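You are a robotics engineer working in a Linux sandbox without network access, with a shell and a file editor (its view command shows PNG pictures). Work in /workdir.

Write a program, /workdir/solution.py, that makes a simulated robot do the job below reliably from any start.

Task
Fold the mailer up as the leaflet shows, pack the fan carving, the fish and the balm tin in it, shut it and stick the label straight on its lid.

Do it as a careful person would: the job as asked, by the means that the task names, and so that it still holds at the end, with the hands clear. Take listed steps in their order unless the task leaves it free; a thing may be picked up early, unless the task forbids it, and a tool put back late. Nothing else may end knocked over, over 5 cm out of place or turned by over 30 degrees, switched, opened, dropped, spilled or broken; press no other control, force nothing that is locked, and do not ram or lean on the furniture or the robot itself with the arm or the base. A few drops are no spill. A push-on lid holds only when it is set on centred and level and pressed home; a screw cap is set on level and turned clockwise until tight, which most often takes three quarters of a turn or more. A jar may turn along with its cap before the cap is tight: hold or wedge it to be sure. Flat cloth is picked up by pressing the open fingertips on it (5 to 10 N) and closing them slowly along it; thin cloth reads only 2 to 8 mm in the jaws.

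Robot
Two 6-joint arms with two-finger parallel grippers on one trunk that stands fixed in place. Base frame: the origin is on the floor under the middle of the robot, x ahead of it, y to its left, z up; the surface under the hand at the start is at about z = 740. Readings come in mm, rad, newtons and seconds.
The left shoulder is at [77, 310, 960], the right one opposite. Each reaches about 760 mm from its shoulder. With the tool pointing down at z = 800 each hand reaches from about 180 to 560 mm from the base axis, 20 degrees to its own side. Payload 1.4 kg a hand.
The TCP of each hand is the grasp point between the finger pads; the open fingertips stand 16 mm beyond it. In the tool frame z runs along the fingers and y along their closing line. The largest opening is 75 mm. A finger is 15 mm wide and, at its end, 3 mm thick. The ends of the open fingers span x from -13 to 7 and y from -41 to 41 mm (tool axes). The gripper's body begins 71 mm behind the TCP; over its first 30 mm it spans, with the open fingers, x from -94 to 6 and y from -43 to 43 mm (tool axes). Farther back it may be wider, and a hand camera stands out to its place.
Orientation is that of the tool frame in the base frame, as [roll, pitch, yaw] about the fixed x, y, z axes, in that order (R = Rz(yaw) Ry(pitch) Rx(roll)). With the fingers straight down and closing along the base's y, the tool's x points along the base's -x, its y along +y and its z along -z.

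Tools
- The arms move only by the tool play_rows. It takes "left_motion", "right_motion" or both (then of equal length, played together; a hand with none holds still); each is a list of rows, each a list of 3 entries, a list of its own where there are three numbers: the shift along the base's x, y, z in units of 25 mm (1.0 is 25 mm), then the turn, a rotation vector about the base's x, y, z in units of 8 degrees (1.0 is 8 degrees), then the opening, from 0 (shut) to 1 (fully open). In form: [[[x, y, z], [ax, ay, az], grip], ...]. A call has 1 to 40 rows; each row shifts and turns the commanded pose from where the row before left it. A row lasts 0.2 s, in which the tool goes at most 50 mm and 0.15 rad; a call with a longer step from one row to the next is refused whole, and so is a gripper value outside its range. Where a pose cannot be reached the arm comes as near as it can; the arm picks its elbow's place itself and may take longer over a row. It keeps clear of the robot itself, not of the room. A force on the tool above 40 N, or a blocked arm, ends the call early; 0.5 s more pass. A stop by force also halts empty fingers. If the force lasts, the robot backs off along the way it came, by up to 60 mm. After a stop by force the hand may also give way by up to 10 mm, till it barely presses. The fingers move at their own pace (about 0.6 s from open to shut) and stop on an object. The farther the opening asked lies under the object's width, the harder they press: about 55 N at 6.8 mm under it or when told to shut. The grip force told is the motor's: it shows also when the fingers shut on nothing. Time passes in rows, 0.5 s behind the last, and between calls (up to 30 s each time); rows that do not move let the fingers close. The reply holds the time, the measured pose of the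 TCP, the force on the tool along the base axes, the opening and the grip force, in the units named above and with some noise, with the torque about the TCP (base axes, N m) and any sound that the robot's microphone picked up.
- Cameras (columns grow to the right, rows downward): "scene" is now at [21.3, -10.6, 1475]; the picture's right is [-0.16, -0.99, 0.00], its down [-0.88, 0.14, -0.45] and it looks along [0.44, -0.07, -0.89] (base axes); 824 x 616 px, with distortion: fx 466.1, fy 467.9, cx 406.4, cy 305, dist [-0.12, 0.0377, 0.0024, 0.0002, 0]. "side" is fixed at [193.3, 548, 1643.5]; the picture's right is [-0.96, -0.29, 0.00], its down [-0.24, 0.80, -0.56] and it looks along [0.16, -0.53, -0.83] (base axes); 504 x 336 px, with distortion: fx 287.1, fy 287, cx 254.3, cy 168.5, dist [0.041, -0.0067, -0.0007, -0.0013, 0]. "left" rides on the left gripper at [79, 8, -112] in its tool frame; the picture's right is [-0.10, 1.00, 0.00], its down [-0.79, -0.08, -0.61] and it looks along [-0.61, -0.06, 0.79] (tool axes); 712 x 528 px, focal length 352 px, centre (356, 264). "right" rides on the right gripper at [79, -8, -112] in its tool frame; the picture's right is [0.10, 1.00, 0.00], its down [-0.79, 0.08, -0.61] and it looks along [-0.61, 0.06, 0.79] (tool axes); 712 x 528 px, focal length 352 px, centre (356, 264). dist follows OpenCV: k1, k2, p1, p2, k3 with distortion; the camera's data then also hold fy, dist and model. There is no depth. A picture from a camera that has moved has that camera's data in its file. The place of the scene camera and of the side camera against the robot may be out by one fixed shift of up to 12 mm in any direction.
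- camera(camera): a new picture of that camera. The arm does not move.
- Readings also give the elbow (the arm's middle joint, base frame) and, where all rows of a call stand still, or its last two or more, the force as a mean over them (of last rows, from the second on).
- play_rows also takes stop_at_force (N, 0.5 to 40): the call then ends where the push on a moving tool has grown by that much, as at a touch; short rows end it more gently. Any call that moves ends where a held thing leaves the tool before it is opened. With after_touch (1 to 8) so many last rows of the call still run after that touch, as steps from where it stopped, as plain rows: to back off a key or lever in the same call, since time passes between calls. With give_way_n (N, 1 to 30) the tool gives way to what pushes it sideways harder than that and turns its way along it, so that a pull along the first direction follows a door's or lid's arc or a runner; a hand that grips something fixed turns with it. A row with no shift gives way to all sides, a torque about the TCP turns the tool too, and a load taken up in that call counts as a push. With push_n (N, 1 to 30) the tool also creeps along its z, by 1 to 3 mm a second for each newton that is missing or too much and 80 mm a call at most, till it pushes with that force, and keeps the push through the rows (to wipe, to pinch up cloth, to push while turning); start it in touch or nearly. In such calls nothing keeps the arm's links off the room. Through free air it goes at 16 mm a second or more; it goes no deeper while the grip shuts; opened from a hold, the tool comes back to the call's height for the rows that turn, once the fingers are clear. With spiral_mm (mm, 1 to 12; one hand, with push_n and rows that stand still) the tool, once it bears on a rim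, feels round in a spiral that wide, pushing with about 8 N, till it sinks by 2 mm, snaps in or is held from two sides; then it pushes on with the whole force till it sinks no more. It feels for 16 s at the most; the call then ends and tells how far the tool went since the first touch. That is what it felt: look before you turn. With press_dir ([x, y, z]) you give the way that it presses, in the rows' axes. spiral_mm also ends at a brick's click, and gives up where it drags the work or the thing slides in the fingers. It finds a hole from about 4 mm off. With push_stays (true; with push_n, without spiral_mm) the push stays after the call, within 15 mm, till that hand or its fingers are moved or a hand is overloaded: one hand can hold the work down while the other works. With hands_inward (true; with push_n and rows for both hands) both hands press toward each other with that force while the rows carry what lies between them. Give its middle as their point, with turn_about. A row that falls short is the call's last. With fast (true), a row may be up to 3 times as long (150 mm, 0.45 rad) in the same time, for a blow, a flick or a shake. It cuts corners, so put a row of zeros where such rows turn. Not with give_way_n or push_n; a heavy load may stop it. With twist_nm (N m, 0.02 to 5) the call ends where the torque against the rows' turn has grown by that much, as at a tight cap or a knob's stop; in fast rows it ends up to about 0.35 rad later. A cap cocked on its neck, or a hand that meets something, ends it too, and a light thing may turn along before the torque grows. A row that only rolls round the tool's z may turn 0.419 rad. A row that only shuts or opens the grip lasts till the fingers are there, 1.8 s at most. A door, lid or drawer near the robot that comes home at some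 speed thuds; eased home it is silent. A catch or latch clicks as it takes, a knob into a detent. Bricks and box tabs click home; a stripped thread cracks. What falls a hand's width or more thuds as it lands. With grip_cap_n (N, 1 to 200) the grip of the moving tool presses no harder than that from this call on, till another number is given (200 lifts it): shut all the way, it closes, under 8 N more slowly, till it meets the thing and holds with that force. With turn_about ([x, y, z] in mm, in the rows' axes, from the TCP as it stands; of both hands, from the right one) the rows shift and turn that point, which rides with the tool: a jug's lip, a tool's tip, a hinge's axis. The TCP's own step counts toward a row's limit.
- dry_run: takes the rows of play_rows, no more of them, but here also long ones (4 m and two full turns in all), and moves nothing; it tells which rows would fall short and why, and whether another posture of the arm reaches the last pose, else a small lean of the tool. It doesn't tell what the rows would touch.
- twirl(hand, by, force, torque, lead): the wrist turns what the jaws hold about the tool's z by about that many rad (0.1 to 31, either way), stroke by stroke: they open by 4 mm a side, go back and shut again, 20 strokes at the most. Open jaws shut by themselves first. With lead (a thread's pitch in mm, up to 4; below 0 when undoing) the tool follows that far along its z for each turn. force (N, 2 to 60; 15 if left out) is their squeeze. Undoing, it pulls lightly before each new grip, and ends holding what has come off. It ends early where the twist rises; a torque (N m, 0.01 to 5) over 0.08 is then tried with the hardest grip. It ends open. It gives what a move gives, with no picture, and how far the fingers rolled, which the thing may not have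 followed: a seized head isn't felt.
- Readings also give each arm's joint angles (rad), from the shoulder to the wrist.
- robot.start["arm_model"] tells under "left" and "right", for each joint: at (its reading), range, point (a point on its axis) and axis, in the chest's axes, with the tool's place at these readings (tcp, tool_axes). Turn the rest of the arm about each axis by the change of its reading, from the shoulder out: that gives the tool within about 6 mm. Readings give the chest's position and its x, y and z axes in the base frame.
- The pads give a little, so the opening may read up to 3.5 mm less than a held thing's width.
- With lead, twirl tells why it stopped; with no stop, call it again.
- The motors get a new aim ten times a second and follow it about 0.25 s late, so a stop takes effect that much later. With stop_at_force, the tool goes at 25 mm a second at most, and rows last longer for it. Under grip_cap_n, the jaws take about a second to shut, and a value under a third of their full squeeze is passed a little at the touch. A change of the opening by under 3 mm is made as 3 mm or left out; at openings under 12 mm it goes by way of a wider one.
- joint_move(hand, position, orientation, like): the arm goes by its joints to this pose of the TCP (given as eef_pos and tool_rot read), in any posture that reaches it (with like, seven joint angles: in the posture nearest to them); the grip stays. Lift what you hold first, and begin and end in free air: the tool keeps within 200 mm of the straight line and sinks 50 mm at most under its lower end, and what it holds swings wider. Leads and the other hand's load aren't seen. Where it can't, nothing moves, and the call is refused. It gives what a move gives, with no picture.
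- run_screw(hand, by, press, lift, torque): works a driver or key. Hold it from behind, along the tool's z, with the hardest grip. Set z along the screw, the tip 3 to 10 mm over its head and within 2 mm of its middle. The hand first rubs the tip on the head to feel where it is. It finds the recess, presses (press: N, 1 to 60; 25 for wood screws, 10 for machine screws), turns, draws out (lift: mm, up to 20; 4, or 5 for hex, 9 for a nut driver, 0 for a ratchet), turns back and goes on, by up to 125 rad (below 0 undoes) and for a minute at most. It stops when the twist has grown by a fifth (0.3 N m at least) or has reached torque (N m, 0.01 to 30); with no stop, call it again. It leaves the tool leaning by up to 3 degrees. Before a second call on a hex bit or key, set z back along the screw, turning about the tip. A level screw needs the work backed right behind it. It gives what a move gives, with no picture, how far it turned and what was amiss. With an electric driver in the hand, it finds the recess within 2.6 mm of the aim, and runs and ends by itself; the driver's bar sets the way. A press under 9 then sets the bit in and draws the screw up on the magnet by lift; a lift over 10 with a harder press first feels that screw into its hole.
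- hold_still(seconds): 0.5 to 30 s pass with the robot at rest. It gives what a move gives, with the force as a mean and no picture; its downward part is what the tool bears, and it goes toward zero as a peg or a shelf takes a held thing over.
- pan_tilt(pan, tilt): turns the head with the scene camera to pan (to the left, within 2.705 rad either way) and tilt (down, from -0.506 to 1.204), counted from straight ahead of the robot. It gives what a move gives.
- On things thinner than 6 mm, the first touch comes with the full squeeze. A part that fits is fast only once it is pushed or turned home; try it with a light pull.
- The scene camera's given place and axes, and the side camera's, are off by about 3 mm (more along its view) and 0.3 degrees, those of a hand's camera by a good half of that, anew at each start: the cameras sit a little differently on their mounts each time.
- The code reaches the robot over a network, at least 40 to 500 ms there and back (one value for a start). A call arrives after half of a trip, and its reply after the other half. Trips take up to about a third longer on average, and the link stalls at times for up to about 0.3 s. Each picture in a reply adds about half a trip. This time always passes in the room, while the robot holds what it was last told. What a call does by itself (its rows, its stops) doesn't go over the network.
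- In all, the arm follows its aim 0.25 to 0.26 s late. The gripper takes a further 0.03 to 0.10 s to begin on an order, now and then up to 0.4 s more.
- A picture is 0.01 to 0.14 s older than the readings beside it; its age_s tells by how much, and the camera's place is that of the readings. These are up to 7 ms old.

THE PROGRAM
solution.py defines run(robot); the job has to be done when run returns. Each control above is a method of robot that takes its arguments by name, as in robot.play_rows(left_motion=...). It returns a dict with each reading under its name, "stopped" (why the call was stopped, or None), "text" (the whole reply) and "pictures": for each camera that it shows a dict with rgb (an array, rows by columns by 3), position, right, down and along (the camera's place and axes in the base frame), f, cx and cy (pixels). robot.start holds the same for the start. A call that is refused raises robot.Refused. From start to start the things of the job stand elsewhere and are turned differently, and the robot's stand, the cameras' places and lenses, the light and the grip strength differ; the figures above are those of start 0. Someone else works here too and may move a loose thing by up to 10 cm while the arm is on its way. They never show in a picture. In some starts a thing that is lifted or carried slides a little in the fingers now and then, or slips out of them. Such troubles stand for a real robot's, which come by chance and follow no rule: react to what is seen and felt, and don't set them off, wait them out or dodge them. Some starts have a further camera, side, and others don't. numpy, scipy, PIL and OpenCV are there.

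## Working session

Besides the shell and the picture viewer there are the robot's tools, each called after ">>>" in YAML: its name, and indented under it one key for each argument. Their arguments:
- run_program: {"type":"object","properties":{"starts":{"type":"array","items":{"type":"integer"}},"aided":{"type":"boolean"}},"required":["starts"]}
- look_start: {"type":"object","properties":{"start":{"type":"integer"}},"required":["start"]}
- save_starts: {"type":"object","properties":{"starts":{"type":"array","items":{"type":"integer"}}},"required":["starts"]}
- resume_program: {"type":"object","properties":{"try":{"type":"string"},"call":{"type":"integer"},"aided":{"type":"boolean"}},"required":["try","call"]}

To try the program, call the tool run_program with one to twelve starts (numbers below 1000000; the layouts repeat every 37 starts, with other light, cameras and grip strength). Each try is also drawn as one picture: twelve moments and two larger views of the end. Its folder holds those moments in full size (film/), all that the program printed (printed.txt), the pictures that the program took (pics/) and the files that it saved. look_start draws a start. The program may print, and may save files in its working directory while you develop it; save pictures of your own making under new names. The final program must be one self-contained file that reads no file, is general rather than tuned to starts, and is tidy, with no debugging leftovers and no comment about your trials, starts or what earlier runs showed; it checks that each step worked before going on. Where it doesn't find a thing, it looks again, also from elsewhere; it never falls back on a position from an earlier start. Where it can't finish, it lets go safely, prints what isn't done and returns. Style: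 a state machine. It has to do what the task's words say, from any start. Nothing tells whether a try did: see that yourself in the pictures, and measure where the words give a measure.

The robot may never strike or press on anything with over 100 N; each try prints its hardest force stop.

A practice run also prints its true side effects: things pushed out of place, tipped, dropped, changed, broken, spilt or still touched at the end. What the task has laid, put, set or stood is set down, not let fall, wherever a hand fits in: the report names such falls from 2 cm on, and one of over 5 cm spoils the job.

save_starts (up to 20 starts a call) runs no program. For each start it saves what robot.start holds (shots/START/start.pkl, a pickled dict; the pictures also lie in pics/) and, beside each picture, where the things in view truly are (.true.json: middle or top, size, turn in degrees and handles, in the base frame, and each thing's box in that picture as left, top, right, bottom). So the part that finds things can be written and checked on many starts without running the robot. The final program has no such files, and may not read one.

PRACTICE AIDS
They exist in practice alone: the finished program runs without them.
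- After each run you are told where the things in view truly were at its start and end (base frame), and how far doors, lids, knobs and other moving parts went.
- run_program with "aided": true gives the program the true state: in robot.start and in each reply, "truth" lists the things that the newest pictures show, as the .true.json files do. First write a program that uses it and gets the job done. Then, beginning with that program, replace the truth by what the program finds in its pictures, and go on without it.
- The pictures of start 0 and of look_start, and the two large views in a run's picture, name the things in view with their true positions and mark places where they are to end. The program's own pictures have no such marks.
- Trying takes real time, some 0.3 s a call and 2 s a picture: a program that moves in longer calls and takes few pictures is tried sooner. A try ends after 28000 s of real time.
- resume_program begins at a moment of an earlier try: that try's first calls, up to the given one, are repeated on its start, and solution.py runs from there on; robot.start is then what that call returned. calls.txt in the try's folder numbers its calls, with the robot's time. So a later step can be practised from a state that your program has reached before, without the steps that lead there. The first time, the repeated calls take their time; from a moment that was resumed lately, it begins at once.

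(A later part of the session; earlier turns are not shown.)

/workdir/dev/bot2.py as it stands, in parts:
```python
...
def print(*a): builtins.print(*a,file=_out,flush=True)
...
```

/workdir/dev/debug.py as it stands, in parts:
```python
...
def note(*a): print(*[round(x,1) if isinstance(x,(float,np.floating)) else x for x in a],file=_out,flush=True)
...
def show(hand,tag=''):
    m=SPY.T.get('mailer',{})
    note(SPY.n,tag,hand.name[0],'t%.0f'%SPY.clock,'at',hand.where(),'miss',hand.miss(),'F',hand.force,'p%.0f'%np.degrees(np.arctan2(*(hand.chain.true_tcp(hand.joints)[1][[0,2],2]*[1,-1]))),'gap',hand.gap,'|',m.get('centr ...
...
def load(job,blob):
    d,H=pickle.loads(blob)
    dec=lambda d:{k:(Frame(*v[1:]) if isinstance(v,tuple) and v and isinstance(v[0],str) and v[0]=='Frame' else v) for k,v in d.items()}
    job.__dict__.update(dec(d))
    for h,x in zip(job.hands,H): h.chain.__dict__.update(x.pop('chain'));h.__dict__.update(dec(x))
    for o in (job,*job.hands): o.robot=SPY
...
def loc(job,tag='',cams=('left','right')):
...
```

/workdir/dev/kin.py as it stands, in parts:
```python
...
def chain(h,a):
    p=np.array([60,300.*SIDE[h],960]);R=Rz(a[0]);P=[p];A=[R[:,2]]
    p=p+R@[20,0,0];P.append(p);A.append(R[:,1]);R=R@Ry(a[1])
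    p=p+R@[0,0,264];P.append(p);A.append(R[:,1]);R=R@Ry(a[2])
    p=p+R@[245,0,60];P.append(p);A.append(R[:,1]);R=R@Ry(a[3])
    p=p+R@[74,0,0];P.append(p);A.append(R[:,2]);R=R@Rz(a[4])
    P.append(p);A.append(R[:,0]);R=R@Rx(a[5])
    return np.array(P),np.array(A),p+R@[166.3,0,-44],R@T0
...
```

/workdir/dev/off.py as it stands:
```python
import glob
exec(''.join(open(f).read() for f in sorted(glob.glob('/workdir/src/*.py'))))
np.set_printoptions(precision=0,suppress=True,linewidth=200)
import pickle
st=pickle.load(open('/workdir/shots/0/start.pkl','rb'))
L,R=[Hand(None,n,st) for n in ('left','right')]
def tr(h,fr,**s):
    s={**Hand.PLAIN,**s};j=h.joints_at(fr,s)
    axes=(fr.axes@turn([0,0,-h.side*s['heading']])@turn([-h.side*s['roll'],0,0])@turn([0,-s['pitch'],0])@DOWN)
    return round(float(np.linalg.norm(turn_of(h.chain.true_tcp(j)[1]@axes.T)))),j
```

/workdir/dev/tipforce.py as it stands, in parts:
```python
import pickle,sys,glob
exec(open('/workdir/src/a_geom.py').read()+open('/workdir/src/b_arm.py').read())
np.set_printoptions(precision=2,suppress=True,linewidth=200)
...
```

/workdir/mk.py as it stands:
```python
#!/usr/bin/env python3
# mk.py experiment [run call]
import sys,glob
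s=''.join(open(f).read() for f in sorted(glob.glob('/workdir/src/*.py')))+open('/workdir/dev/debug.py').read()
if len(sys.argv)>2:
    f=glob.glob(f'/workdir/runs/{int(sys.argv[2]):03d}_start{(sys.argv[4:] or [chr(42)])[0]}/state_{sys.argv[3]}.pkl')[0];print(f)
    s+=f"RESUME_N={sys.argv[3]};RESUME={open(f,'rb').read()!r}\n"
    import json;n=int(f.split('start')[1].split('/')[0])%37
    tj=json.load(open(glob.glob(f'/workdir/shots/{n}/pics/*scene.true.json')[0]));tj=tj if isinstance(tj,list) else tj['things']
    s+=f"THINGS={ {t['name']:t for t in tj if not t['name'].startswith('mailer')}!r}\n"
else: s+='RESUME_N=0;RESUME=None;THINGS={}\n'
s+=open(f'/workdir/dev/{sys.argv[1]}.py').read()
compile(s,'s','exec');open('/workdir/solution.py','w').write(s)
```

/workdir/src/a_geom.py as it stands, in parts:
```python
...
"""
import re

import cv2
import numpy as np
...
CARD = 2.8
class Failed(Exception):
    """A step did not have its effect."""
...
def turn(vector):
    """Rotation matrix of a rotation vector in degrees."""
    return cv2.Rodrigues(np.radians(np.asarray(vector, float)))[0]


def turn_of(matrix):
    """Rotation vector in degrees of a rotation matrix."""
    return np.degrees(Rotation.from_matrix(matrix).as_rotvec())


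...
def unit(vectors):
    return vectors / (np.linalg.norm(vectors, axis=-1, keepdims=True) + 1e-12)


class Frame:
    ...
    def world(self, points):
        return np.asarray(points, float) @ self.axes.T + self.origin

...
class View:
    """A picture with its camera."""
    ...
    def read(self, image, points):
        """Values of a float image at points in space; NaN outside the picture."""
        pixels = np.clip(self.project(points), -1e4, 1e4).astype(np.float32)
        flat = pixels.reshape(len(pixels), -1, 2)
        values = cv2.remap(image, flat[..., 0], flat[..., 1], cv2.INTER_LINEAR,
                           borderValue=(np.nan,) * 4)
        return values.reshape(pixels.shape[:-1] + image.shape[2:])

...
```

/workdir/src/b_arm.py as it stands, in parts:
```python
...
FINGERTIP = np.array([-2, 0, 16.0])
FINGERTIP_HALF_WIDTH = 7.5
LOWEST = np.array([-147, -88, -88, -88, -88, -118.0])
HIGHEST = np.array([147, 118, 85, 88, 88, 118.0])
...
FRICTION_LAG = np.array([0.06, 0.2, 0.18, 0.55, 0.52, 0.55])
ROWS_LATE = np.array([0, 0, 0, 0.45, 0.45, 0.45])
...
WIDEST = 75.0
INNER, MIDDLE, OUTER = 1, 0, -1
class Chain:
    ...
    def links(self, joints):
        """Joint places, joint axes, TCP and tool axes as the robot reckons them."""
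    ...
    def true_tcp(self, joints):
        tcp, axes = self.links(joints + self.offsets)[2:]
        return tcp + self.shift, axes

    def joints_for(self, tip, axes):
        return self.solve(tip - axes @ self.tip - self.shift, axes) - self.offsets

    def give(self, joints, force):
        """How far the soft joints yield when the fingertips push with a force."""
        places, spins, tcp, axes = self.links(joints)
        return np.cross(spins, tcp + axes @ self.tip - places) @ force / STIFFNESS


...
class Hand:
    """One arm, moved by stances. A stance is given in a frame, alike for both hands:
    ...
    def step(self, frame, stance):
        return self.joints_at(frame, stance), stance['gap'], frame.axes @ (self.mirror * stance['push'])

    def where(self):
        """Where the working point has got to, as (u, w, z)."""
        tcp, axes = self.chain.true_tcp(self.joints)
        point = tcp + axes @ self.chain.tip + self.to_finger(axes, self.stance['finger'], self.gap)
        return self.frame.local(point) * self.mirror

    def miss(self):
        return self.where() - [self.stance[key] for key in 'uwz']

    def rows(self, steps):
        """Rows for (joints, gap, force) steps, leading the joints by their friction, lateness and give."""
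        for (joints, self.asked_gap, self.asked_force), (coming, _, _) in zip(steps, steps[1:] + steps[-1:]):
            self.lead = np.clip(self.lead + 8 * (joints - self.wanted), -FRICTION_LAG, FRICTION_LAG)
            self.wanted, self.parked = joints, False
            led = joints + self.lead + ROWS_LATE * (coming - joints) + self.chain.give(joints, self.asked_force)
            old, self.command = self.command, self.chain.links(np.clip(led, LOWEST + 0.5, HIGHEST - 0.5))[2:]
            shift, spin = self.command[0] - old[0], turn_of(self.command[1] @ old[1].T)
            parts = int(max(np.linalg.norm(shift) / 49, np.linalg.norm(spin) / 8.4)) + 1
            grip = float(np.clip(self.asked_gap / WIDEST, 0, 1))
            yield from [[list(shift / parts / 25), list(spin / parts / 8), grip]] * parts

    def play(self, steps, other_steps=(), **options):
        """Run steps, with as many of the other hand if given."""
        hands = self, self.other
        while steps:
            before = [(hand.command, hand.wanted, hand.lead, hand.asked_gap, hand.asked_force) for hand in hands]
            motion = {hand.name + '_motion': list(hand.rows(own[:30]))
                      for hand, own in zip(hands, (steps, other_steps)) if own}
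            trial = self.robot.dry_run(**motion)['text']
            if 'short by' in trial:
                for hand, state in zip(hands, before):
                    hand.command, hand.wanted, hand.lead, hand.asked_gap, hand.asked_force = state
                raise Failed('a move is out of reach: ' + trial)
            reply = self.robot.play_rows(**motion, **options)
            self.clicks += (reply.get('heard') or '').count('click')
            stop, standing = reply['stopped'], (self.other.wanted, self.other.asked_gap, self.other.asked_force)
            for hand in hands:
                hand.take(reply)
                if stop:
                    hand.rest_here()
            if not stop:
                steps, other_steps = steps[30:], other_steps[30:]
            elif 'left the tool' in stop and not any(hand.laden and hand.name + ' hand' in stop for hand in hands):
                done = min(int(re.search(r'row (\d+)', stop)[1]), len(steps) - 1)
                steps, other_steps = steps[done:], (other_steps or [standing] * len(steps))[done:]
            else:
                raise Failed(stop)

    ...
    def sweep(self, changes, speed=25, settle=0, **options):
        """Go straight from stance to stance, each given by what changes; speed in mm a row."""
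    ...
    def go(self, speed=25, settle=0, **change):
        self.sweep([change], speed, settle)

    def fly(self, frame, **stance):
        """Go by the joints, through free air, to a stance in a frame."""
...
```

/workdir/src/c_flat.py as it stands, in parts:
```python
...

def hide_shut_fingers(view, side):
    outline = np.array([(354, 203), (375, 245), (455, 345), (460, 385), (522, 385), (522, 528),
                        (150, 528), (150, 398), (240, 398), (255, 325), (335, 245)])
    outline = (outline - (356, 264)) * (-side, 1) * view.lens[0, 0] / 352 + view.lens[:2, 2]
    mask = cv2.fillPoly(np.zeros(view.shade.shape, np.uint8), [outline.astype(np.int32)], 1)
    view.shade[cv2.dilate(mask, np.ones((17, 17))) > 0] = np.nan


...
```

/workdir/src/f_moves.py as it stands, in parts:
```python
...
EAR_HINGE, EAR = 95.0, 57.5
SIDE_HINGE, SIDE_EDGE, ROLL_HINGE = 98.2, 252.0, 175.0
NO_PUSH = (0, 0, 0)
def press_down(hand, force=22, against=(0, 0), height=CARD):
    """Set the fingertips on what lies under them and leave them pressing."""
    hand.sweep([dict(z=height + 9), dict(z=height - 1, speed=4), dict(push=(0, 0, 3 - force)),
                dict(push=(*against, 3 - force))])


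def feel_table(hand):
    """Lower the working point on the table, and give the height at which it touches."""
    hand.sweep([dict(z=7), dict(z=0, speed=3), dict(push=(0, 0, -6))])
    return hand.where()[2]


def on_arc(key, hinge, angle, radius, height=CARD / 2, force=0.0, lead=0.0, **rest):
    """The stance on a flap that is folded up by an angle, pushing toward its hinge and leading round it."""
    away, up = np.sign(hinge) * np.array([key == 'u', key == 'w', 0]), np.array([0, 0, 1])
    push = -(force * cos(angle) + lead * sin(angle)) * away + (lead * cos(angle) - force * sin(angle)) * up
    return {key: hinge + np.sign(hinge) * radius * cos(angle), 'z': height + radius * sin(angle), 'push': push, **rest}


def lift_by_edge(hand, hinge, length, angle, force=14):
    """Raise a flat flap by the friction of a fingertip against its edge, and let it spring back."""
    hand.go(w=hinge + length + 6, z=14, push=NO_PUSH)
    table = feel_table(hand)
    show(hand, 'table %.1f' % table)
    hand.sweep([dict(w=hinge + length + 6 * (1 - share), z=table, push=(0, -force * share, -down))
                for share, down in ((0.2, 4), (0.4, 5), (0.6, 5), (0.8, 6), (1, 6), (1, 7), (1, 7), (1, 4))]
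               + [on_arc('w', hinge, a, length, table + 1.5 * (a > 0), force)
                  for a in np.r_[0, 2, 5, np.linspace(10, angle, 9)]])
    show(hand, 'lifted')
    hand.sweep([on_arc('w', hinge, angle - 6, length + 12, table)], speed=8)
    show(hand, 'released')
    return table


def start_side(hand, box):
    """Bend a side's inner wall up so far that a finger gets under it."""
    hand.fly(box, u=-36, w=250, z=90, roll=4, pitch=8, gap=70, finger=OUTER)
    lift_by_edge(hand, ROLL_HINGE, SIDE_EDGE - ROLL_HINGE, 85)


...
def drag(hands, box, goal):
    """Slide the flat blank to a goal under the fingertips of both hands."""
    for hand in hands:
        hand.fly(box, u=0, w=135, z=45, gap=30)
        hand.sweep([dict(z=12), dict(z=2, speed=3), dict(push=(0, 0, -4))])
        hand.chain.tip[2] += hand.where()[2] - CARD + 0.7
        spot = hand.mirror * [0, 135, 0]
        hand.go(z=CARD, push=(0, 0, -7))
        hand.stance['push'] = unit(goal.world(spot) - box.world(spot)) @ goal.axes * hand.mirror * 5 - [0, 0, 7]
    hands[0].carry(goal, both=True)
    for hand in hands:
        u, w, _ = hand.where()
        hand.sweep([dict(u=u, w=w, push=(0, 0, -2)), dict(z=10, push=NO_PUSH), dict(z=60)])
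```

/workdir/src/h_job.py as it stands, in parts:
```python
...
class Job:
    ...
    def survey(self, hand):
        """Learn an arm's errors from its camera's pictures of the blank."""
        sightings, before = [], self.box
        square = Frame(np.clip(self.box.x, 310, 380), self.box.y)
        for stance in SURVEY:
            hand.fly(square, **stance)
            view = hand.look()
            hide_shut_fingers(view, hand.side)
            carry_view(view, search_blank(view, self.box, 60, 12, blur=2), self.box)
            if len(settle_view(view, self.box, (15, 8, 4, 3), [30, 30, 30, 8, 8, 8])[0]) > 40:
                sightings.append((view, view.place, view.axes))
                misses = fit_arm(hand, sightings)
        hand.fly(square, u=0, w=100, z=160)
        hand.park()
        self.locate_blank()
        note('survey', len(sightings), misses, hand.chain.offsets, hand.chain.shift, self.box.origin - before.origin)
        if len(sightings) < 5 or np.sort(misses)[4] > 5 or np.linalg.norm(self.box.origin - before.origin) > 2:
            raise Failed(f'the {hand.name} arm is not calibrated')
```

View /tmp/t.jpg

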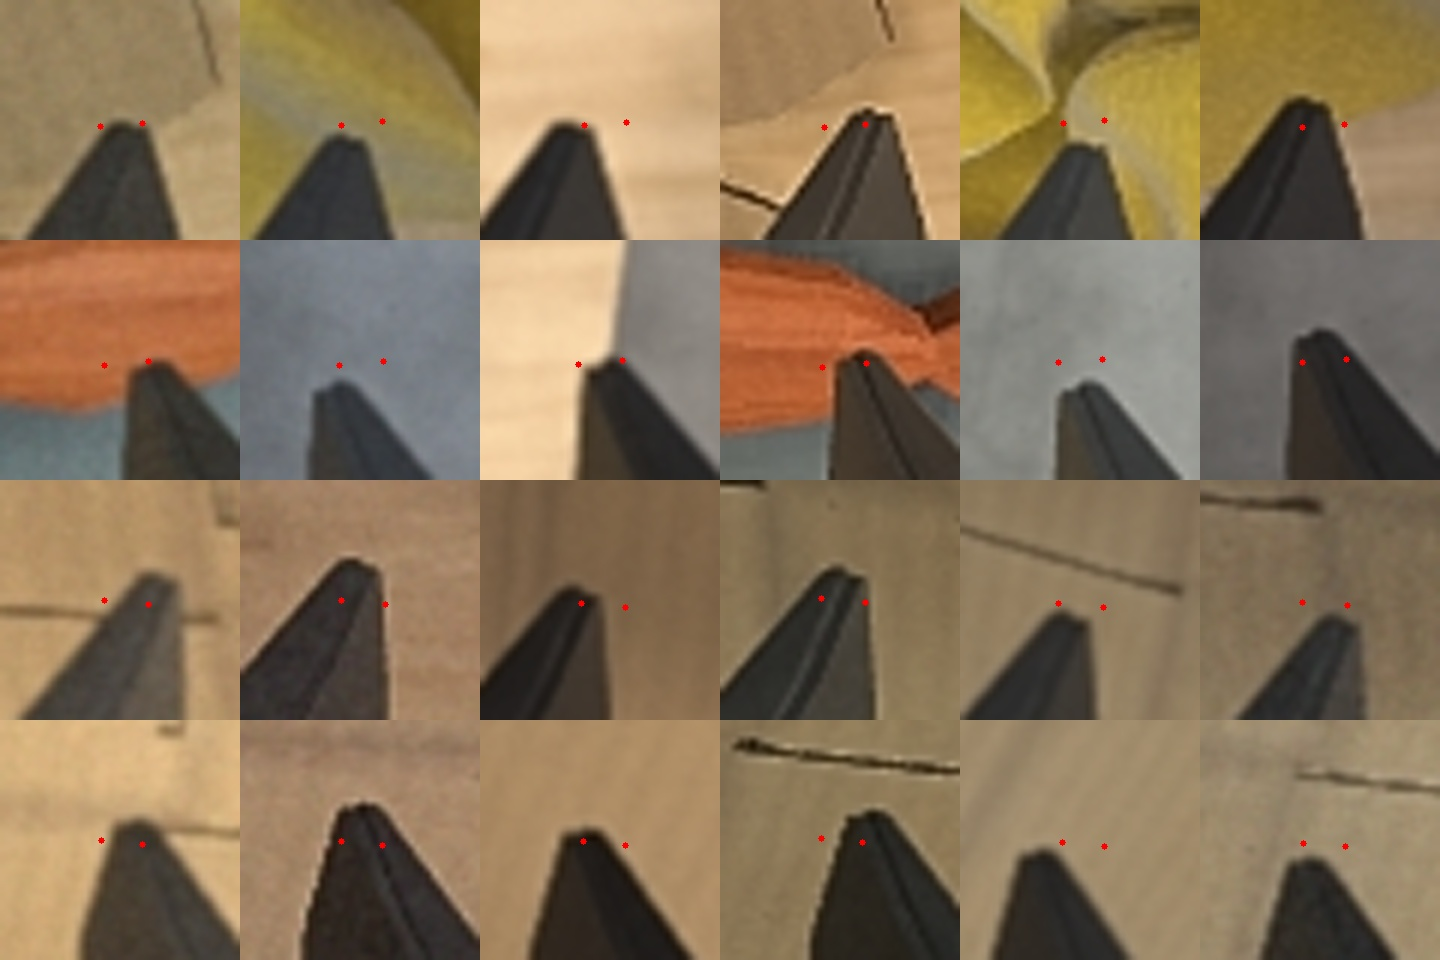

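>>> resume_program:
  try: "071_start23"
  call: 84
  aided: true

```text
start 23: the program ran to its end; ended at 272 s after 258 calls; force stops 0; side effects: none; picture: runs/072_start23/film.png
truly, at the start (base frame, mm): mailer middle [305.0, -23.0, 741.0], turned -93.0 degrees; fan carving middle [521.0, 282.0, 757.0], turned -100.0 degrees; mailer inside top [309.0, -23.0, 743.0], turned -93.0 degrees; fish middle [442.0, 296.0, 757.0], turned -100.0 degrees; balm tin middle [363.0, 309.0, 757.0], turned -100.0 degrees; label middle [410.0, -311.0, 815.0], turned -89.0 degrees; mailer left inner wall middle [317.0, 191.0, 741.0], turned to 0.0 degrees (shut 90.0, open 0.0); mailer front wall middle [207.0, -18.0, 741.0], turned to 0.0 degrees (shut 90.0, open 0.0); mailer left wall top middle [314.0, 152.0, 741.0], turned to 0.0 degrees (shut 90.0, open 0.0); mailer left outer wall middle [312.0, 112.0, 741.0], turned to 0.0 degrees (shut 90.0, open 0.0); mailer right front ear middle [202.0, -140.0, 741.0], turned to -0.0 degrees (shut 90.0, open 0.0); mailer right outer wall middle [298.0, -158.0, 741.0], turned to 0.0 degrees (shut 90.0, open 0.0); order board middle [442.0, 295.0, 744.0], turned -100.0 degrees; mailer back wall middle [403.0, -28.0, 741.0], turned to -0.0 degrees (shut 90.0, open 0.0); mailer left front ear middle [215.0, 105.0, 741.0], turned to -0.0 degrees (shut 90.0, open 0.0); mailer left back ear middle [408.0, 94.0, 741.0], turned to 0.0 degrees (shut 90.0, open 0.0)
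truly, at the end (base frame, mm): mailer middle [307.0, -25.0, 742.0], turned -92.0 degrees; fan carving middle [521.0, 282.0, 757.0], turned -100.0 degrees; mailer inside top [311.0, -26.0, 743.0], turned -92.0 degrees; fish middle [442.0, 296.0, 757.0], turned -100.0 degrees; balm tin middle [363.0, 309.0, 757.0], turned -100.0 degrees; label middle [410.0, -311.0, 815.0], turned -89.0 degrees; mailer right outer wall middle [303.0, -160.0, 742.0], turned to 0.0 degrees (shut 90.0, open 0.0); mailer left front ear middle [214.0, 100.0, 742.0], turned to -0.0 degrees (shut 90.0, open 0.0); mailer right wall top middle [302.0, -200.0, 742.0], turned to 0.2 degrees (shut 90.0, open 0.0); mailer left outer wall middle [311.0, 110.0, 742.0], turned to 0.4 degrees (shut 90.0, open 0.0); mailer left wall top middle [312.0, 149.0, 742.0], turned to 0.9 degrees (shut 90.0, open 0.0); mailer right back ear middle [400.0, -151.0, 742.0], turned to 0.0 degrees (shut 90.0, open 0.0); mailer right inner wall middle [301.0, -239.0, 742.0], turned to 0.3 degrees (shut 90.0, open 0.0); mailer left inner wall middle [314.0, 189.0, 744.0], turned to 0.9 degrees (shut 90.0, open 0.0); mailer right front ear middle [207.0, -145.0, 742.0], turned to 0.0 degrees (shut 90.0, open 0.0); mailer front wall middle [210.0, -23.0, 742.0], turned to -0.0 degrees (shut 90.0, open 0.0)
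truly, parts that move: mailer left inner wall turns from 90 (shut) to 0 (open) degrees: 0 at the start, 0 to 3.4 on the way, 0.9 at the end; mailer front wall turns from 90 (shut) to 0 (open) degrees: 0 at the start, 0 to 0 on the way, -0 at the end; mailer left wall top turns from 90 (shut) to 0 (open) degrees: 0 at the start, -0.2 to 3.5 on the way, 0.9 at the end; mailer left outer wall turns from 90 (shut) to 0 (open) degrees: 0 at the start, 0 to 2.2 on the way, 0.4 at the end; mailer right front ear turns from 90 (shut) to 0 (open) degrees: -0 at the start, -0 to 12.2 on the way, 0 at the end; mailer right outer wall turns from 90 (shut) to 0 (open) degrees: 0 at the start, 0 to 0.6 on the way, 0 at the end; mailer back wall turns from 90 (shut) to 0 (open) degrees: -0 at the start, -0 to -0 on the way, 0 at the end; mailer left front ear turns from 90 (shut) to 0 (open) degrees: -0 at the start, -0 to 9.3 on the way, -0 at the end
```

```bash
cd /workdir; d=$(ls -d runs/* | tail -1); cut -c1-220 $d/out.txt
```

```text
91 LOC  314 -19 -3 moved [0.2 0. ] 
107 u-36 p8 z 3.1 3.1 7.6 w [243.2 233.9 226.5] r t107 at [-29.8 224.3  21.1] miss [  6.2 -24.7   4.8] F [-0.5 -0.5 -2.3] p9 gap 70.4 | [306.0, -23.0, 741.0] -93.0 0 
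123 u-36 p0 z 2.1 0.9 3.2 w [240.5 231.5 225.4] r t118 at [-31.8 223.2  17. ] miss [  4.2 -25.9   2.9] F [ 1.   0.6 -3.1] p1 gap 70.4 | [306.0, -24.0, 741.0] -93.0 0 
139 u-50 p0 z 1.1 0.5 2.6 w [244.5 234.9 226.1] r t128 at [-45.1 223.6  17.6] miss [  4.9 -25.5   3.9] F [ 0.3 -0.1 -3.2] p1 gap 70.4 | [306.0, -24.0, 741.0] -93.0 0 
155 u-50 p-6 z 1.8 -0.3 1.3 w [251.7 251.1 250.5] r t138 at [-47.1 232.3  15.8] miss [  2.9 -16.8   2.9] F [ 1.  -0.4 -2. ] p-5 gap 70.4 | [306.0, -24.0, 741.0] -93.0 0 
171 u-12 p8 z 2.8 1.7 4.5 w [242.9 233.8 226.4] r t149 at [ -7.4 223.9  18.1] miss [  4.6 -25.2   3.2] F [ 0.2  0.6 -3.1] p9 gap 70.4 | [306.0, -24.0, 741.0] -93.0 0 
189 u88 p0 z 0.7 -2.2 -0.2 w [151.  150.2 149.2] r t162 at [ 90.  148.1  12. ] miss [ 2.  -3.7  3.6] F [ 4.2 -7.5 -2.2] p1 gap 60.0 | [307.0, -25.0, 741.0] -93.0 0 Rbe=12
207 u-84 p-14 z 0.9 -1.0 1.0 w [152.4 151.3 150.4] r t174 at [-77.6 149.   12. ] miss [ 6.4 -2.8  2.5] F [ 1.6 -7.7 -2.3] p-13 gap 60.0 | [306.0, -25.0, 741.0] -94.0 0 Rfe=12
220 LOC  315 -21 -4 moved [ 1.1 -1.9] 
236 u-36 p8 z -0.1 -0.2 0.4 w [254.8 254.2 249.5] l t200 at [-38.2 248.2  13.6] miss [-2.2 -0.9  0.6] F [ 0.3  7.3 -2.1] p7 gap 70.4 | [307.0, -25.0, 741.0] -93.0 0 Li=3 Lo=2 Lt=4
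  NEAR 242 left tray 10 step 3/5 finger
  NEAR 244 left tray 10 step 0/1 finger
252 u-36 p0 z -0.5 -0.8 -0.1 w [256.1 254.4 253.5] l t211 at [-38.2 247.9  11.6] miss [-2.2 -1.1 -0.9] F [ 0.4  8.3 -3.4] p-1 gap 70.4 | [307.0, -25.0, 741.0] -93.0 0 Li=2 Lo=2 Lt=2
268 u-50 p0 z -0.2 -0.3 0.0 w [254.6 254.1 250.3] l t222 at [-53.5 245.1  12.9] miss [-3.5 -4.   0. ] F [-1.1  6.5 -1.4] p-1 gap 70.4 | [307.0, -25.0, 741.0] -93.0 0 Li=2 Lo=2 Lt=3
284 u-50 p-6 z -0.6 -0.7 -0.3 w [256.2 253.9 253.7] l t232 at [-53.6 246.7  12.5] miss [-3.6 -2.4  0. ] F [ 1.7  7.5 -2.4] p-7 gap 70.4 | [307.0, -25.0, 741.0] -92.0 0 Li=2 Lo=2 Lt=2
  NEAR 290 left tray 9 step 3/5 finger
  NEAR 292 left tray 9 step 0/1 finger
  NEAR 294 left tray 12 step 0/6 finger
300 u-12 p8 z -0.3 -0.5 0.1 w [255.7 253.6 252. ] l t243 at [-11.  225.9  12. ] miss [  1.  -23.1  -0.8] F [ 2.2  1.  -3. ] p7 gap 70.0 | [307.0, -25.0, 741.0] -92.0 0 Li=1 Lt=1
318 u88 p0 z -0.7 -1.1 -0.1 w [157.2 154.3 153.4] l t255 at [ 86.6 147.8   6.4] miss [-1.4 -4.  -3. ] F [ 0.6  6.8 -3.4] p-1 gap 60.8 | [308.0, -25.0, 741.0] -92.0 0 Lbe=5 Li=1 Lt=1
336 u-84 p-14 z -0.4 -0.9 0.7 w [157.5 152.7 148.1] l t268 at [-87.8 145.8  10.2] miss [-3.8 -6.   0.7] F [-0.6  6.2 -3.6] p-16 gap 60.4 | [307.0, -25.0, 741.0] -92.0 0 Lfe=9 Li=1 Lt=1
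```

```bash
cd /workdir; python3 - <<'EOF'
s=open('src/f_moves.py').read()
a=s.index('def feel_table');b=s.index('def on_arc')
s=s[:a]+'''def touch_down(hand, height=0.0):
    """Lower the working point till it stays behind its command; give the height at which it rests."""
    hand.sweep([dict(z=height + 14), dict(z=height + 7, speed=4)])
    lag = hand.miss()[2]
    for depth in np.arange(1, 9, 1.3):
        hand.go(z=height - lag - depth, speed=3)
        if hand.miss()[2] > lag + 1.2:
            return hand.where()[2]
    raise Failed('nothing was felt under the fingers')


'''+s[b:]
a=s.index('def lift_by_edge');b=s.index('def start_side')
s=s[:a]+'''def lift_by_edge(hand, hinge, length, angle, force=16):
    """Raise a flat flap by the friction of a fingertip against its edge, and let it spring back."""
    hand.go(w=hinge + length + 6, z=20, push=NO_PUSH)
    table = touch_down(hand)
    show(hand, 'table %.1f' % table)
    hand.sweep([dict(w=hinge + length, push=(0, -force, 0), speed=1.2), dict(z=hand.stance['z'] + 7, speed=0.6)]
               + [on_arc('w', hinge, a, length, table + 1.5, force) for a in np.r_[6, np.linspace(11, angle, 9)]])
    show(hand, 'lifted')
    hand.sweep([on_arc('w', hinge, angle - 6, length + 12, table)], speed=8)
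    return table


'''+s[b:]
s=s.replace("98.2, 252.0, 175.0","98.2, 250.0, 175.0")
s=s.replace("""        hand.sweep([dict(z=12), dict(z=2, speed=3), dict(push=(0, 0, -4))])
        hand.chain.tip[2] += hand.where()[2] - CARD + 0.7
        spot = hand.mirror * [0, 135, 0]
        hand.go(z=CARD, push=(0, 0, -7))
        hand.stance['push'] = unit(goal.world(spot) - box.world(spot)) @ goal.axes * hand.mirror * 5 - [0, 0, 7]
""","""        touch_down(hand, CARD)
        spot = hand.mirror * [0, 135, 0]
        hand.go(push=(0, 0, -4))
        hand.stance['push'] = unit(goal.world(spot) - box.world(spot)) @ goal.axes * hand.mirror * 5 - [0, 0, 4]
""").replace("hand.sweep([dict(u=u, w=w, push=(0, 0, -2)), dict(z=10, push=NO_PUSH), dict(z=60)])","hand.sweep([dict(u=u, w=w, push=NO_PUSH), dict(z=10), dict(z=60)])")
open('src/f_moves.py','w').write(s)
s=open('src/c_flat.py').read()
s=s.replace('''def hide_shut_fingers''','''def see_fingertips(view):
    """How far, in tool axes, the shut fingertips lie beside the place that the camera's data give them."""
    place, axes = view.mount
    corner = (FINGERTIP + [FINGERTIP_HALF_WIDTH, 0, 0] - place) @ axes
    expected = (view.lens @ corner / corner[2])[:2]
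    column, row = np.rint(expected).astype(int) - 20
    patch = view.rgb[row:row + 45, column:column + 41, :2].mean(2)
    dark = patch < (np.median(patch[:10]) + np.median(patch[-3:, 17:24])) / 2
    top = len(dark) - np.argmax(dark[::-1].sum(1) < 6)
    seen = column + np.nonzero(dark[top:top + 4])[1].mean(), row + top
    return axes[:, :2] @ (seen - expected) * corner[2] / view.lens[0, 0]


def hide_shut_fingers''')
open('src/c_flat.py','w').write(s)
EOF
cat > /tmp/tips2.py <<'EOF'
exec(open('/workdir/dev/off.py').read())
np.set_printoptions(precision=1)
for r in ('071_start20','071_start22','071_start23','071_start26','050_start5','050_start28'):
    log=pickle.load(open(f'/workdir/runs/{r}/log.pkl','rb'));out={'left':[],'right':[]}
    for n,k,rep in log:
        if n>62: break
        if k=='play_rows': last=rep
        if k=='camera' and rep['cam']['name']!='scene':
            c=rep['cam']['name'];h=Hand(None,c,last);v=View(dict(rep['cam'],rgb=cv2.imread(f'/workdir/runs/{r}/c{n:03d}_{c}.png')[:,:,::-1]))
            v.mount=h.axes.T@(v.place-h.tcp),h.axes.T@v.axes
            out[c].append(see_fingertips(v))
    print(r,*[(np.median(o,0),np.ptp(o,axis=0)) for o in out.values()])
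EOF
python3 /tmp/tips2.py
```

```text
071_start20 (array([-1.1, -1.2, -0.9]), array([1.9, 2. , 1.5])) (array([ 2.2, -0.7,  1.7]), array([1. , 1.7, 0.8]))
071_start22 (array([ 0.3, -0.9,  0.1]), array([2.7, 6.8, 1.7])) (array([ 0.4, -2.1,  0.5]), array([0.4, 1.3, 0.3]))
071_start23 (array([0.5, 0.7, 0.5]), array([0.6, 1.8, 0.4])) (array([1.4, 1. , 1. ]), array([0.3, 0.9, 0.3]))
071_start26 (array([-1.2, -0. , -0.9]), array([0.5, 1.7, 0.5])) (array([-0.6, -2. , -0.4]), array([0.7, 1.1, 0.6]))
050_start5 (array([-0.5,  1.4, -0.3]), array([1.3, 2.3, 1. ])) (array([1. , 1.2, 0.7]), array([1.4, 1.8, 1. ]))
050_start28 (array([ 1.5, -0.7,  1.1]), array([0.6, 1.5, 0.5])) (array([-1. ,  0.2, -0.8]), array([1.3, 1.3, 1. ]))
```

```bash
cd /workdir; python3 - <<'EOF'
s=open('src/h_job.py').read()
s=s.replace("""        hand.fly(square, u=0, w=100, z=160)
""","""        hand.chain.tip = FINGERTIP + np.median([see_fingertips(view) for view, _, _ in sightings], 0)
        hand.fly(self.box, u=0, w=80, z=50, gap=8)
        hand.chain.tip[2] += touch_down(hand, CARD) - CARD + 0.5
        hand.sweep([dict(z=20), dict(z=160, w=100)])
""").replace("hand.chain.shift, self.box.origin","hand.chain.shift, hand.chain.tip, self.box.origin")
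open('src/h_job.py','w').write(s)
EOF
cat > dev/x7.py <<'EOF'
def experiment(job):
    L,R=job.hands
    L.chain.tip=FINGERTIP+[.5,.7,.5];R.chain.tip=FINGERTIP+[1.4,1,1]
    for H in (L,R):
        H.fly(job.box,u=0,w=80,z=50,gap=8);H.chain.tip[2]+=touch_down(H,CARD)-CARD+0.5;show(H,H.chain.tip);H.sweep([dict(z=20),dict(z=110,w=200)])
    for H,W in ((L,R),(R,L)):
        b=job.box;W.fly(b,u=0,w=200,z=110)
        H.fly(b,u=20,w=48,z=90,heading=85,pitch=30,gap=74);press_down(H,20,(0,-4))
        b=loc(job,'',());W.fly(b,u=-36,w=250,z=90,roll=4,pitch=8,gap=70,finger=OUTER)
        for u,p in ((-36,8),(-36,0),(-50,0),(-12,8)): W.go(u=u,pitch=p,z=35);lift_by_edge(W,175,75,20)
        W.go(z=35,w=170,u=0);W.frame=loc(job,'',())
        for u,p in ((88,0),(-84,-14)): W.go(u=u,pitch=p,z=35,gap=60);lift_by_edge(W,95,57.5,16)
        start_side(W,loc(job,'',()));show(W)
        W.go(z=100);H.sweep([dict(push=NO_PUSH),dict(z=90),dict(w=120)])
EOF
./mk.py x7 71 84 23
```

```text
/workdir/runs/071_start23/state_84.pkl
```

>>> resume_program:
  try: "071_start23"
  call: 84
  aided: true

```text
start 23: the program ran to its end; ended at 115 s after 39 calls; force stops 0; side effects: parcel is still touched; picture: runs/073_start23/film.png
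truly, at the start (base frame, mm): mailer middle [305.0, -23.0, 741.0], turned -93.0 degrees; fan carving middle [521.0, 282.0, 757.0], turned -100.0 degrees; mailer inside top [309.0, -23.0, 743.0], turned -93.0 degrees; fish middle [442.0, 296.0, 757.0], turned -100.0 degrees; balm tin middle [363.0, 309.0, 757.0], turned -100.0 degrees; label middle [410.0, -311.0, 815.0], turned -89.0 degrees; mailer left inner wall middle [317.0, 191.0, 741.0], turned to 0.0 degrees (shut 90.0, open 0.0); mailer front wall middle [207.0, -18.0, 741.0], turned to 0.0 degrees (shut 90.0, open 0.0); mailer left wall top middle [314.0, 152.0, 741.0], turned to 0.0 degrees (shut 90.0, open 0.0); mailer left outer wall middle [312.0, 112.0, 741.0], turned to 0.0 degrees (shut 90.0, open 0.0); mailer right front ear middle [202.0, -140.0, 741.0], turned to -0.0 degrees (shut 90.0, open 0.0); mailer right outer wall middle [298.0, -158.0, 741.0], turned to 0.0 degrees (shut 90.0, open 0.0); order board middle [442.0, 295.0, 744.0], turned -100.0 degrees; mailer back wall middle [403.0, -28.0, 741.0], turned to -0.0 degrees (shut 90.0, open 0.0); mailer left front ear middle [215.0, 105.0, 741.0], turned to -0.0 degrees (shut 90.0, open 0.0); mailer left back ear middle [408.0, 94.0, 741.0], turned to 0.0 degrees (shut 90.0, open 0.0)
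truly, at the end (base frame, mm): mailer middle [305.0, -23.0, 741.0], turned -93.0 degrees; fan carving middle [521.0, 282.0, 757.0], turned -100.0 degrees; mailer inside top [309.0, -23.0, 743.0], turned -93.0 degrees; fish middle [442.0, 296.0, 757.0], turned -100.0 degrees; balm tin middle [363.0, 309.0, 757.0], turned -100.0 degrees; label middle [410.0, -311.0, 815.0], turned -89.0 degrees; mailer right inner wall middle [294.0, -237.0, 742.0], turned to -0.0 degrees (shut 90.0, open 0.0); mailer right wall top middle [296.0, -198.0, 742.0], turned to 0.0 degrees (shut 90.0, open 0.0); mailer left outer wall middle [312.0, 112.0, 742.0], turned to 0.0 degrees (shut 90.0, open 0.0); mailer right outer wall middle [298.0, -158.0, 742.0], turned to 0.0 degrees (shut 90.0, open 0.0); mailer back wall middle [403.0, -28.0, 741.0], turned to 0.0 degrees (shut 90.0, open 0.0); mailer left back ear middle [408.0, 94.0, 742.0], turned to 0.0 degrees (shut 90.0, open 0.0); mailer right front ear middle [203.0, -140.0, 742.0], turned to 0.0 degrees (shut 90.0, open 0.0); mailer left wall top middle [314.0, 152.0, 742.0], turned to 0.4 degrees (shut 90.0, open 0.0); mailer front wall middle [208.0, -18.0, 742.0], turned to 0.0 degrees (shut 90.0, open 0.0); mailer left front ear middle [215.0, 104.0, 742.0], turned to 0.0 degrees (shut 90.0, open 0.0)
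truly, parts that move: mailer left inner wall turns from 90 (shut) to 0 (open) degrees: 0 at the start, 0 to 0 on the way, -0 at the end; mailer front wall turns from 90 (shut) to 0 (open) degrees: 0 at the start, 0 to 0 on the way, 0 at the end; mailer left wall top turns from 90 (shut) to 0 (open) degrees: 0 at the start, 0 to 0.4 on the way, 0.4 at the end; mailer left outer wall turns from 90 (shut) to 0 (open) degrees: 0 at the start, 0 to 0 on the way, 0 at the end; mailer right front ear turns from 90 (shut) to 0 (open) degrees: -0 at the start, -0 to -0 on the way, 0 at the end; mailer right outer wall turns from 90 (shut) to 0 (open) degrees: 0 at the start, 0 to 0 on the way, 0 at the end; mailer back wall turns from 90 (shut) to 0 (open) degrees: -0 at the start, -0 to -0 on the way, 0 at the end; mailer left front ear turns from 90 (shut) to 0 (open) degrees: -0 at the start, -0 to -0 on the way, 0 at the end
```

```bash
cd /workdir; d=$(ls -d runs/* | tail -1); cut -c1-220 $d/out.txt
```

```text
90 [-1.5  0.7 19.1] l t91 at [-0.9 80.2  2.3] miss [-0.9  0.2 -1.3] F [ 3.  -1.3  8. ] p0 gap 8.0 | [305.0, -23.0, 741.0] -93.0 0 
104 [-0.6  1.  14.2] r t100 at [ 0.4 80.2  2.3] miss [0.4 0.2 4.7] F [-1.6 -1.2  9.1] p0 gap 8.0 | [305.0, -23.0, 741.0] -93.0 0 
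113 LOC  314 -19 -3 moved [0.2 0. ] 
table = touch_down(hand)
  File "solution.py", line 557, in touch_down
    hand.go(z=height - lag - depth, speed=3)
    ~~~~~~~^^^^^^^^^^^^^^^^^^^^^^^^^^^^^^^^^
  File "solution.py", line 300, in go
    self.sweep([change], speed, settle)
    ~~~~~~~~~~^^^^^^^^^^^^^^^^^^^^^^^^^
  File "solution.py", line 296, in sweep
    self.play(steps + steps[-1:] * settle, **options)
    ~~~~~~~~~^^^^^^^^^^^^^^^^^^^^^^^^^^^^^^^^^^^^^^^^
  File "solution.py", line 1062, in play
    _play(h,steps,other,**o)
    ~~~~~^^^^^^^^^^^^^^^^^^^
  File "solution.py", line 262, in play
    raise Failed('a move is out of reach: ' + trial)
<run_path>.Failed: a move is out of reach: right hand would fall short: row 3 (row 3: the arm would meet the robot's body; short by 3.0 mm and 0.0 rad; no clear posture reaches the last pose from here; it does with the t

123 pic scene 
```

```bash
cd /workdir; python3 - <<'EOF'
s=open('src/b_arm.py').read()
a=s.index('    def rows(self');b=s.index('            reply = self.robot.play_rows')
s=s[:a]+'''    def rows(self, steps, lean=0):
        """Rows for (joints, gap, force) steps, leading the joints by their friction, lateness and give."""
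        if lean:
            steps = [(self.chain.leaned(joints, lean), gap, force) for joints, gap, force in steps]
        for (joints, self.asked_gap, self.asked_force), (coming, _, _) in zip(steps, steps[1:] + steps[-1:]):
            self.lead = np.clip(self.lead + 8 * (joints - self.wanted), -FRICTION_LAG, FRICTION_LAG)
            self.wanted, self.parked = joints, False
            led = joints + self.lead + ROWS_LATE * (coming - joints) + self.chain.give(joints, self.asked_force)
            old, self.command = self.command, self.chain.links(np.clip(led, LOWEST + 0.5, HIGHEST - 0.5))[2:]
            shift, spin = self.command[0] - old[0], turn_of(self.command[1] @ old[1].T)
            parts = int(max(np.linalg.norm(shift) / 49, np.linalg.norm(spin) / 8.4)) + 1
            grip = float(np.clip(self.asked_gap / WIDEST, 0, 1))
            yield from [[list(shift / parts / 25), list(spin / parts / 8), grip]] * parts

    def hindrance(self, steps, other_steps=(), lean=0):
        """What would keep steps from being run, or None."""
        motion = {hand.name + '_motion': list(copy(hand).rows(own, lean))
                  for hand, own in ((self, steps), (self.other, other_steps)) if own}
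        text = self.robot.dry_run(**motion)['text']
        return text if 'short by' in text else None

    def reaches(self, **change):
        return not self.hindrance([self.step(self.frame, {**self.stance, **change})])

    def play(self, steps, other_steps=(), **options):
        """Run steps, with as many of the other hand if given; the wrists lean away from the trunk if they must."""
        hands = self, self.other
        while steps:
            for lean in 0, 3, 6, 10, 15:
                hindrance = self.hindrance(steps[:30], other_steps[:30], lean)
                if not hindrance:
                    break
                note('  LEAN', lean, hindrance[:110])
            else:
                raise Failed('a move is out of reach: ' + hindrance)
            motion = {hand.name + '_motion': list(hand.rows(own[:30], lean))
                      for hand, own in zip(hands, (steps, other_steps)) if own}
'''+s[b:]
s=s.replace('''    def give(self''','''    def leaned(self, joints, angle):
        """Joints that keep the fingertips where they are, with the wrist tipped away from the trunk."""
        tcp, axes = self.true_tcp(joints)
        return self.joints_for(tcp + axes @ self.tip, turn([0, angle, 0]) @ axes)

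    def give(self''')
open('src/b_arm.py','w').write(s)
s=open('src/a_geom.py').read()
s=s.replace("import re\n","import re\nfrom copy import copy\n")
open('src/a_geom.py','w').write(s)
s=open('src/f_moves.py').read()
s=s.replace("""    hand.fly(box, u=-36, w=250, z=90, roll=4, pitch=8, gap=70, finger=OUTER)
""","""    hand.fly(box, u=-30, w=SIDE_EDGE, z=70, roll=4, gap=70, finger=OUTER)
    hand.go(u=next((u for u in range(-44, 0, 8) if hand.reaches(u=u - 4, z=-12)), 0), z=45)
""")
open('src/f_moves.py','w').write(s)
s=open('dev/x7.py').read()
s=s.replace("((-36,8),(-36,0),(-50,0),(-12,8))","((-36,0),(-28,0))").replace("u=20,w=48","u=-20,w=48").replace("((88,0),(-84,-14))","((-84,-14),(-84,-14))")
open('dev/x7.py','w').write(s)
EOF
./mk.py x7 71 84 23
```

```text
/workdir/runs/071_start23/state_84.pkl
```

>>> resume_program:
  try: "071_start23"
  call: 84
  aided: true

```text
start 23: the program ran to its end; ended at 264 s after 200 calls; force stops 0; side effects: none; picture: runs/074_start23/film.png
truly, at the start (base frame, mm): mailer middle [305.0, -23.0, 741.0], turned -93.0 degrees; fan carving middle [521.0, 282.0, 757.0], turned -100.0 degrees; mailer inside top [309.0, -23.0, 743.0], turned -93.0 degrees; fish middle [442.0, 296.0, 757.0], turned -100.0 degrees; balm tin middle [363.0, 309.0, 757.0], turned -100.0 degrees; label middle [410.0, -311.0, 815.0], turned -89.0 degrees; mailer left inner wall middle [317.0, 191.0, 741.0], turned to 0.0 degrees (shut 90.0, open 0.0); mailer front wall middle [207.0, -18.0, 741.0], turned to 0.0 degrees (shut 90.0, open 0.0); mailer left wall top middle [314.0, 152.0, 741.0], turned to 0.0 degrees (shut 90.0, open 0.0); mailer left outer wall middle [312.0, 112.0, 741.0], turned to 0.0 degrees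 (shut 90.0, open 0.0); mailer right front ear middle [202.0, -140.0, 741.0], turned to -0.0 degrees (shut 90.0, open 0.0); mailer right outer wall middle [298.0, -158.0, 741.0], turned to 0.0 degrees (shut 90.0, open 0.0); order board middle [442.0, 295.0, 744.0], turned -100.0 degrees; mailer back wall middle [403.0, -28.0, 741.0], turned to -0.0 degrees (shut 90.0, open 0.0); mailer left front ear middle [215.0, 105.0, 741.0], turned to -0.0 degrees (shut 90.0, open 0.0); mailer left back ear middle [408.0, 94.0, 741.0], turned to 0.0 degrees (shut 90.0, open 0.0)
truly, at the end (base frame, mm): mailer middle [306.0, -23.0, 741.0], turned -93.0 degrees; fan carving middle [521.0, 282.0, 757.0], turned -100.0 degrees; mailer inside top [310.0, -23.0, 743.0], turned -93.0 degrees; fish middle [442.0, 296.0, 757.0], turned -100.0 degrees; balm tin middle [363.0, 309.0, 757.0], turned -100.0 degrees; label middle [410.0, -311.0, 815.0], turned -89.0 degrees; mailer right outer wall middle [300.0, -158.0, 742.0], turned to 0.1 degrees (shut 90.0, open 0.0); mailer right wall top middle [298.0, -198.0, 742.0], turned to 3.5 degrees (shut 90.0, open 0.0); mailer right inner wall middle [297.0, -231.0, 762.0], turned to 29.5 degrees (shut 90.0, open 0.0); mailer left inner wall middle [316.0, 185.0, 761.0], turned to 30.8 degrees (shut 90.0, open 0.0); mailer right front ear middle [204.0, -141.0, 744.0], turned to 5.5 degrees (shut 90.0, open 0.0); mailer left wall top middle [314.0, 151.0, 742.0], turned to 1.9 degrees (shut 90.0, open 0.0); mailer left outer wall middle [313.0, 112.0, 742.0], turned to 0.1 degrees (shut 90.0, open 0.0); mailer left front ear middle [215.0, 104.0, 744.0], turned to 4.7 degrees (shut 90.0, open 0.0); mailer right back ear middle [397.0,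 -150.0, 742.0], turned to 0.0 degrees (shut 90.0, open 0.0); mailer front wall middle [209.0, -19.0, 742.0], turned to 0.0 degrees (shut 90.0, open 0.0)
truly, parts that move: mailer left inner wall turns from 90 (shut) to 0 (open) degrees: 0 at the start, 0 to 67.4 on the way, 30.8 at the end; mailer front wall turns from 90 (shut) to 0 (open) degrees: 0 at the start, 0 to 0 on the way, 0 at the end; mailer left wall top turns from 90 (shut) to 0 (open) degrees: 0 at the start, 0 to 16 on the way, 1.9 at the end; mailer left outer wall turns from 90 (shut) to 0 (open) degrees: 0 at the start, 0 to 9.7 on the way, 0.1 at the end; mailer right front ear turns from 90 (shut) to 0 (open) degrees: -0 at the start, -0 to 21.2 on the way, 5.5 at the end; mailer right outer wall turns from 90 (shut) to 0 (open) degrees: 0 at the start, 0 to 9.2 on the way, 0.1 at the end; mailer back wall turns from 90 (shut) to 0 (open) degrees: -0 at the start, -0 to -0 on the way, 0 at the end; mailer left front ear turns from 90 (shut) to 0 (open) degrees: -0 at the start, -0 to 19.8 on the way, 4.7 at the end
```

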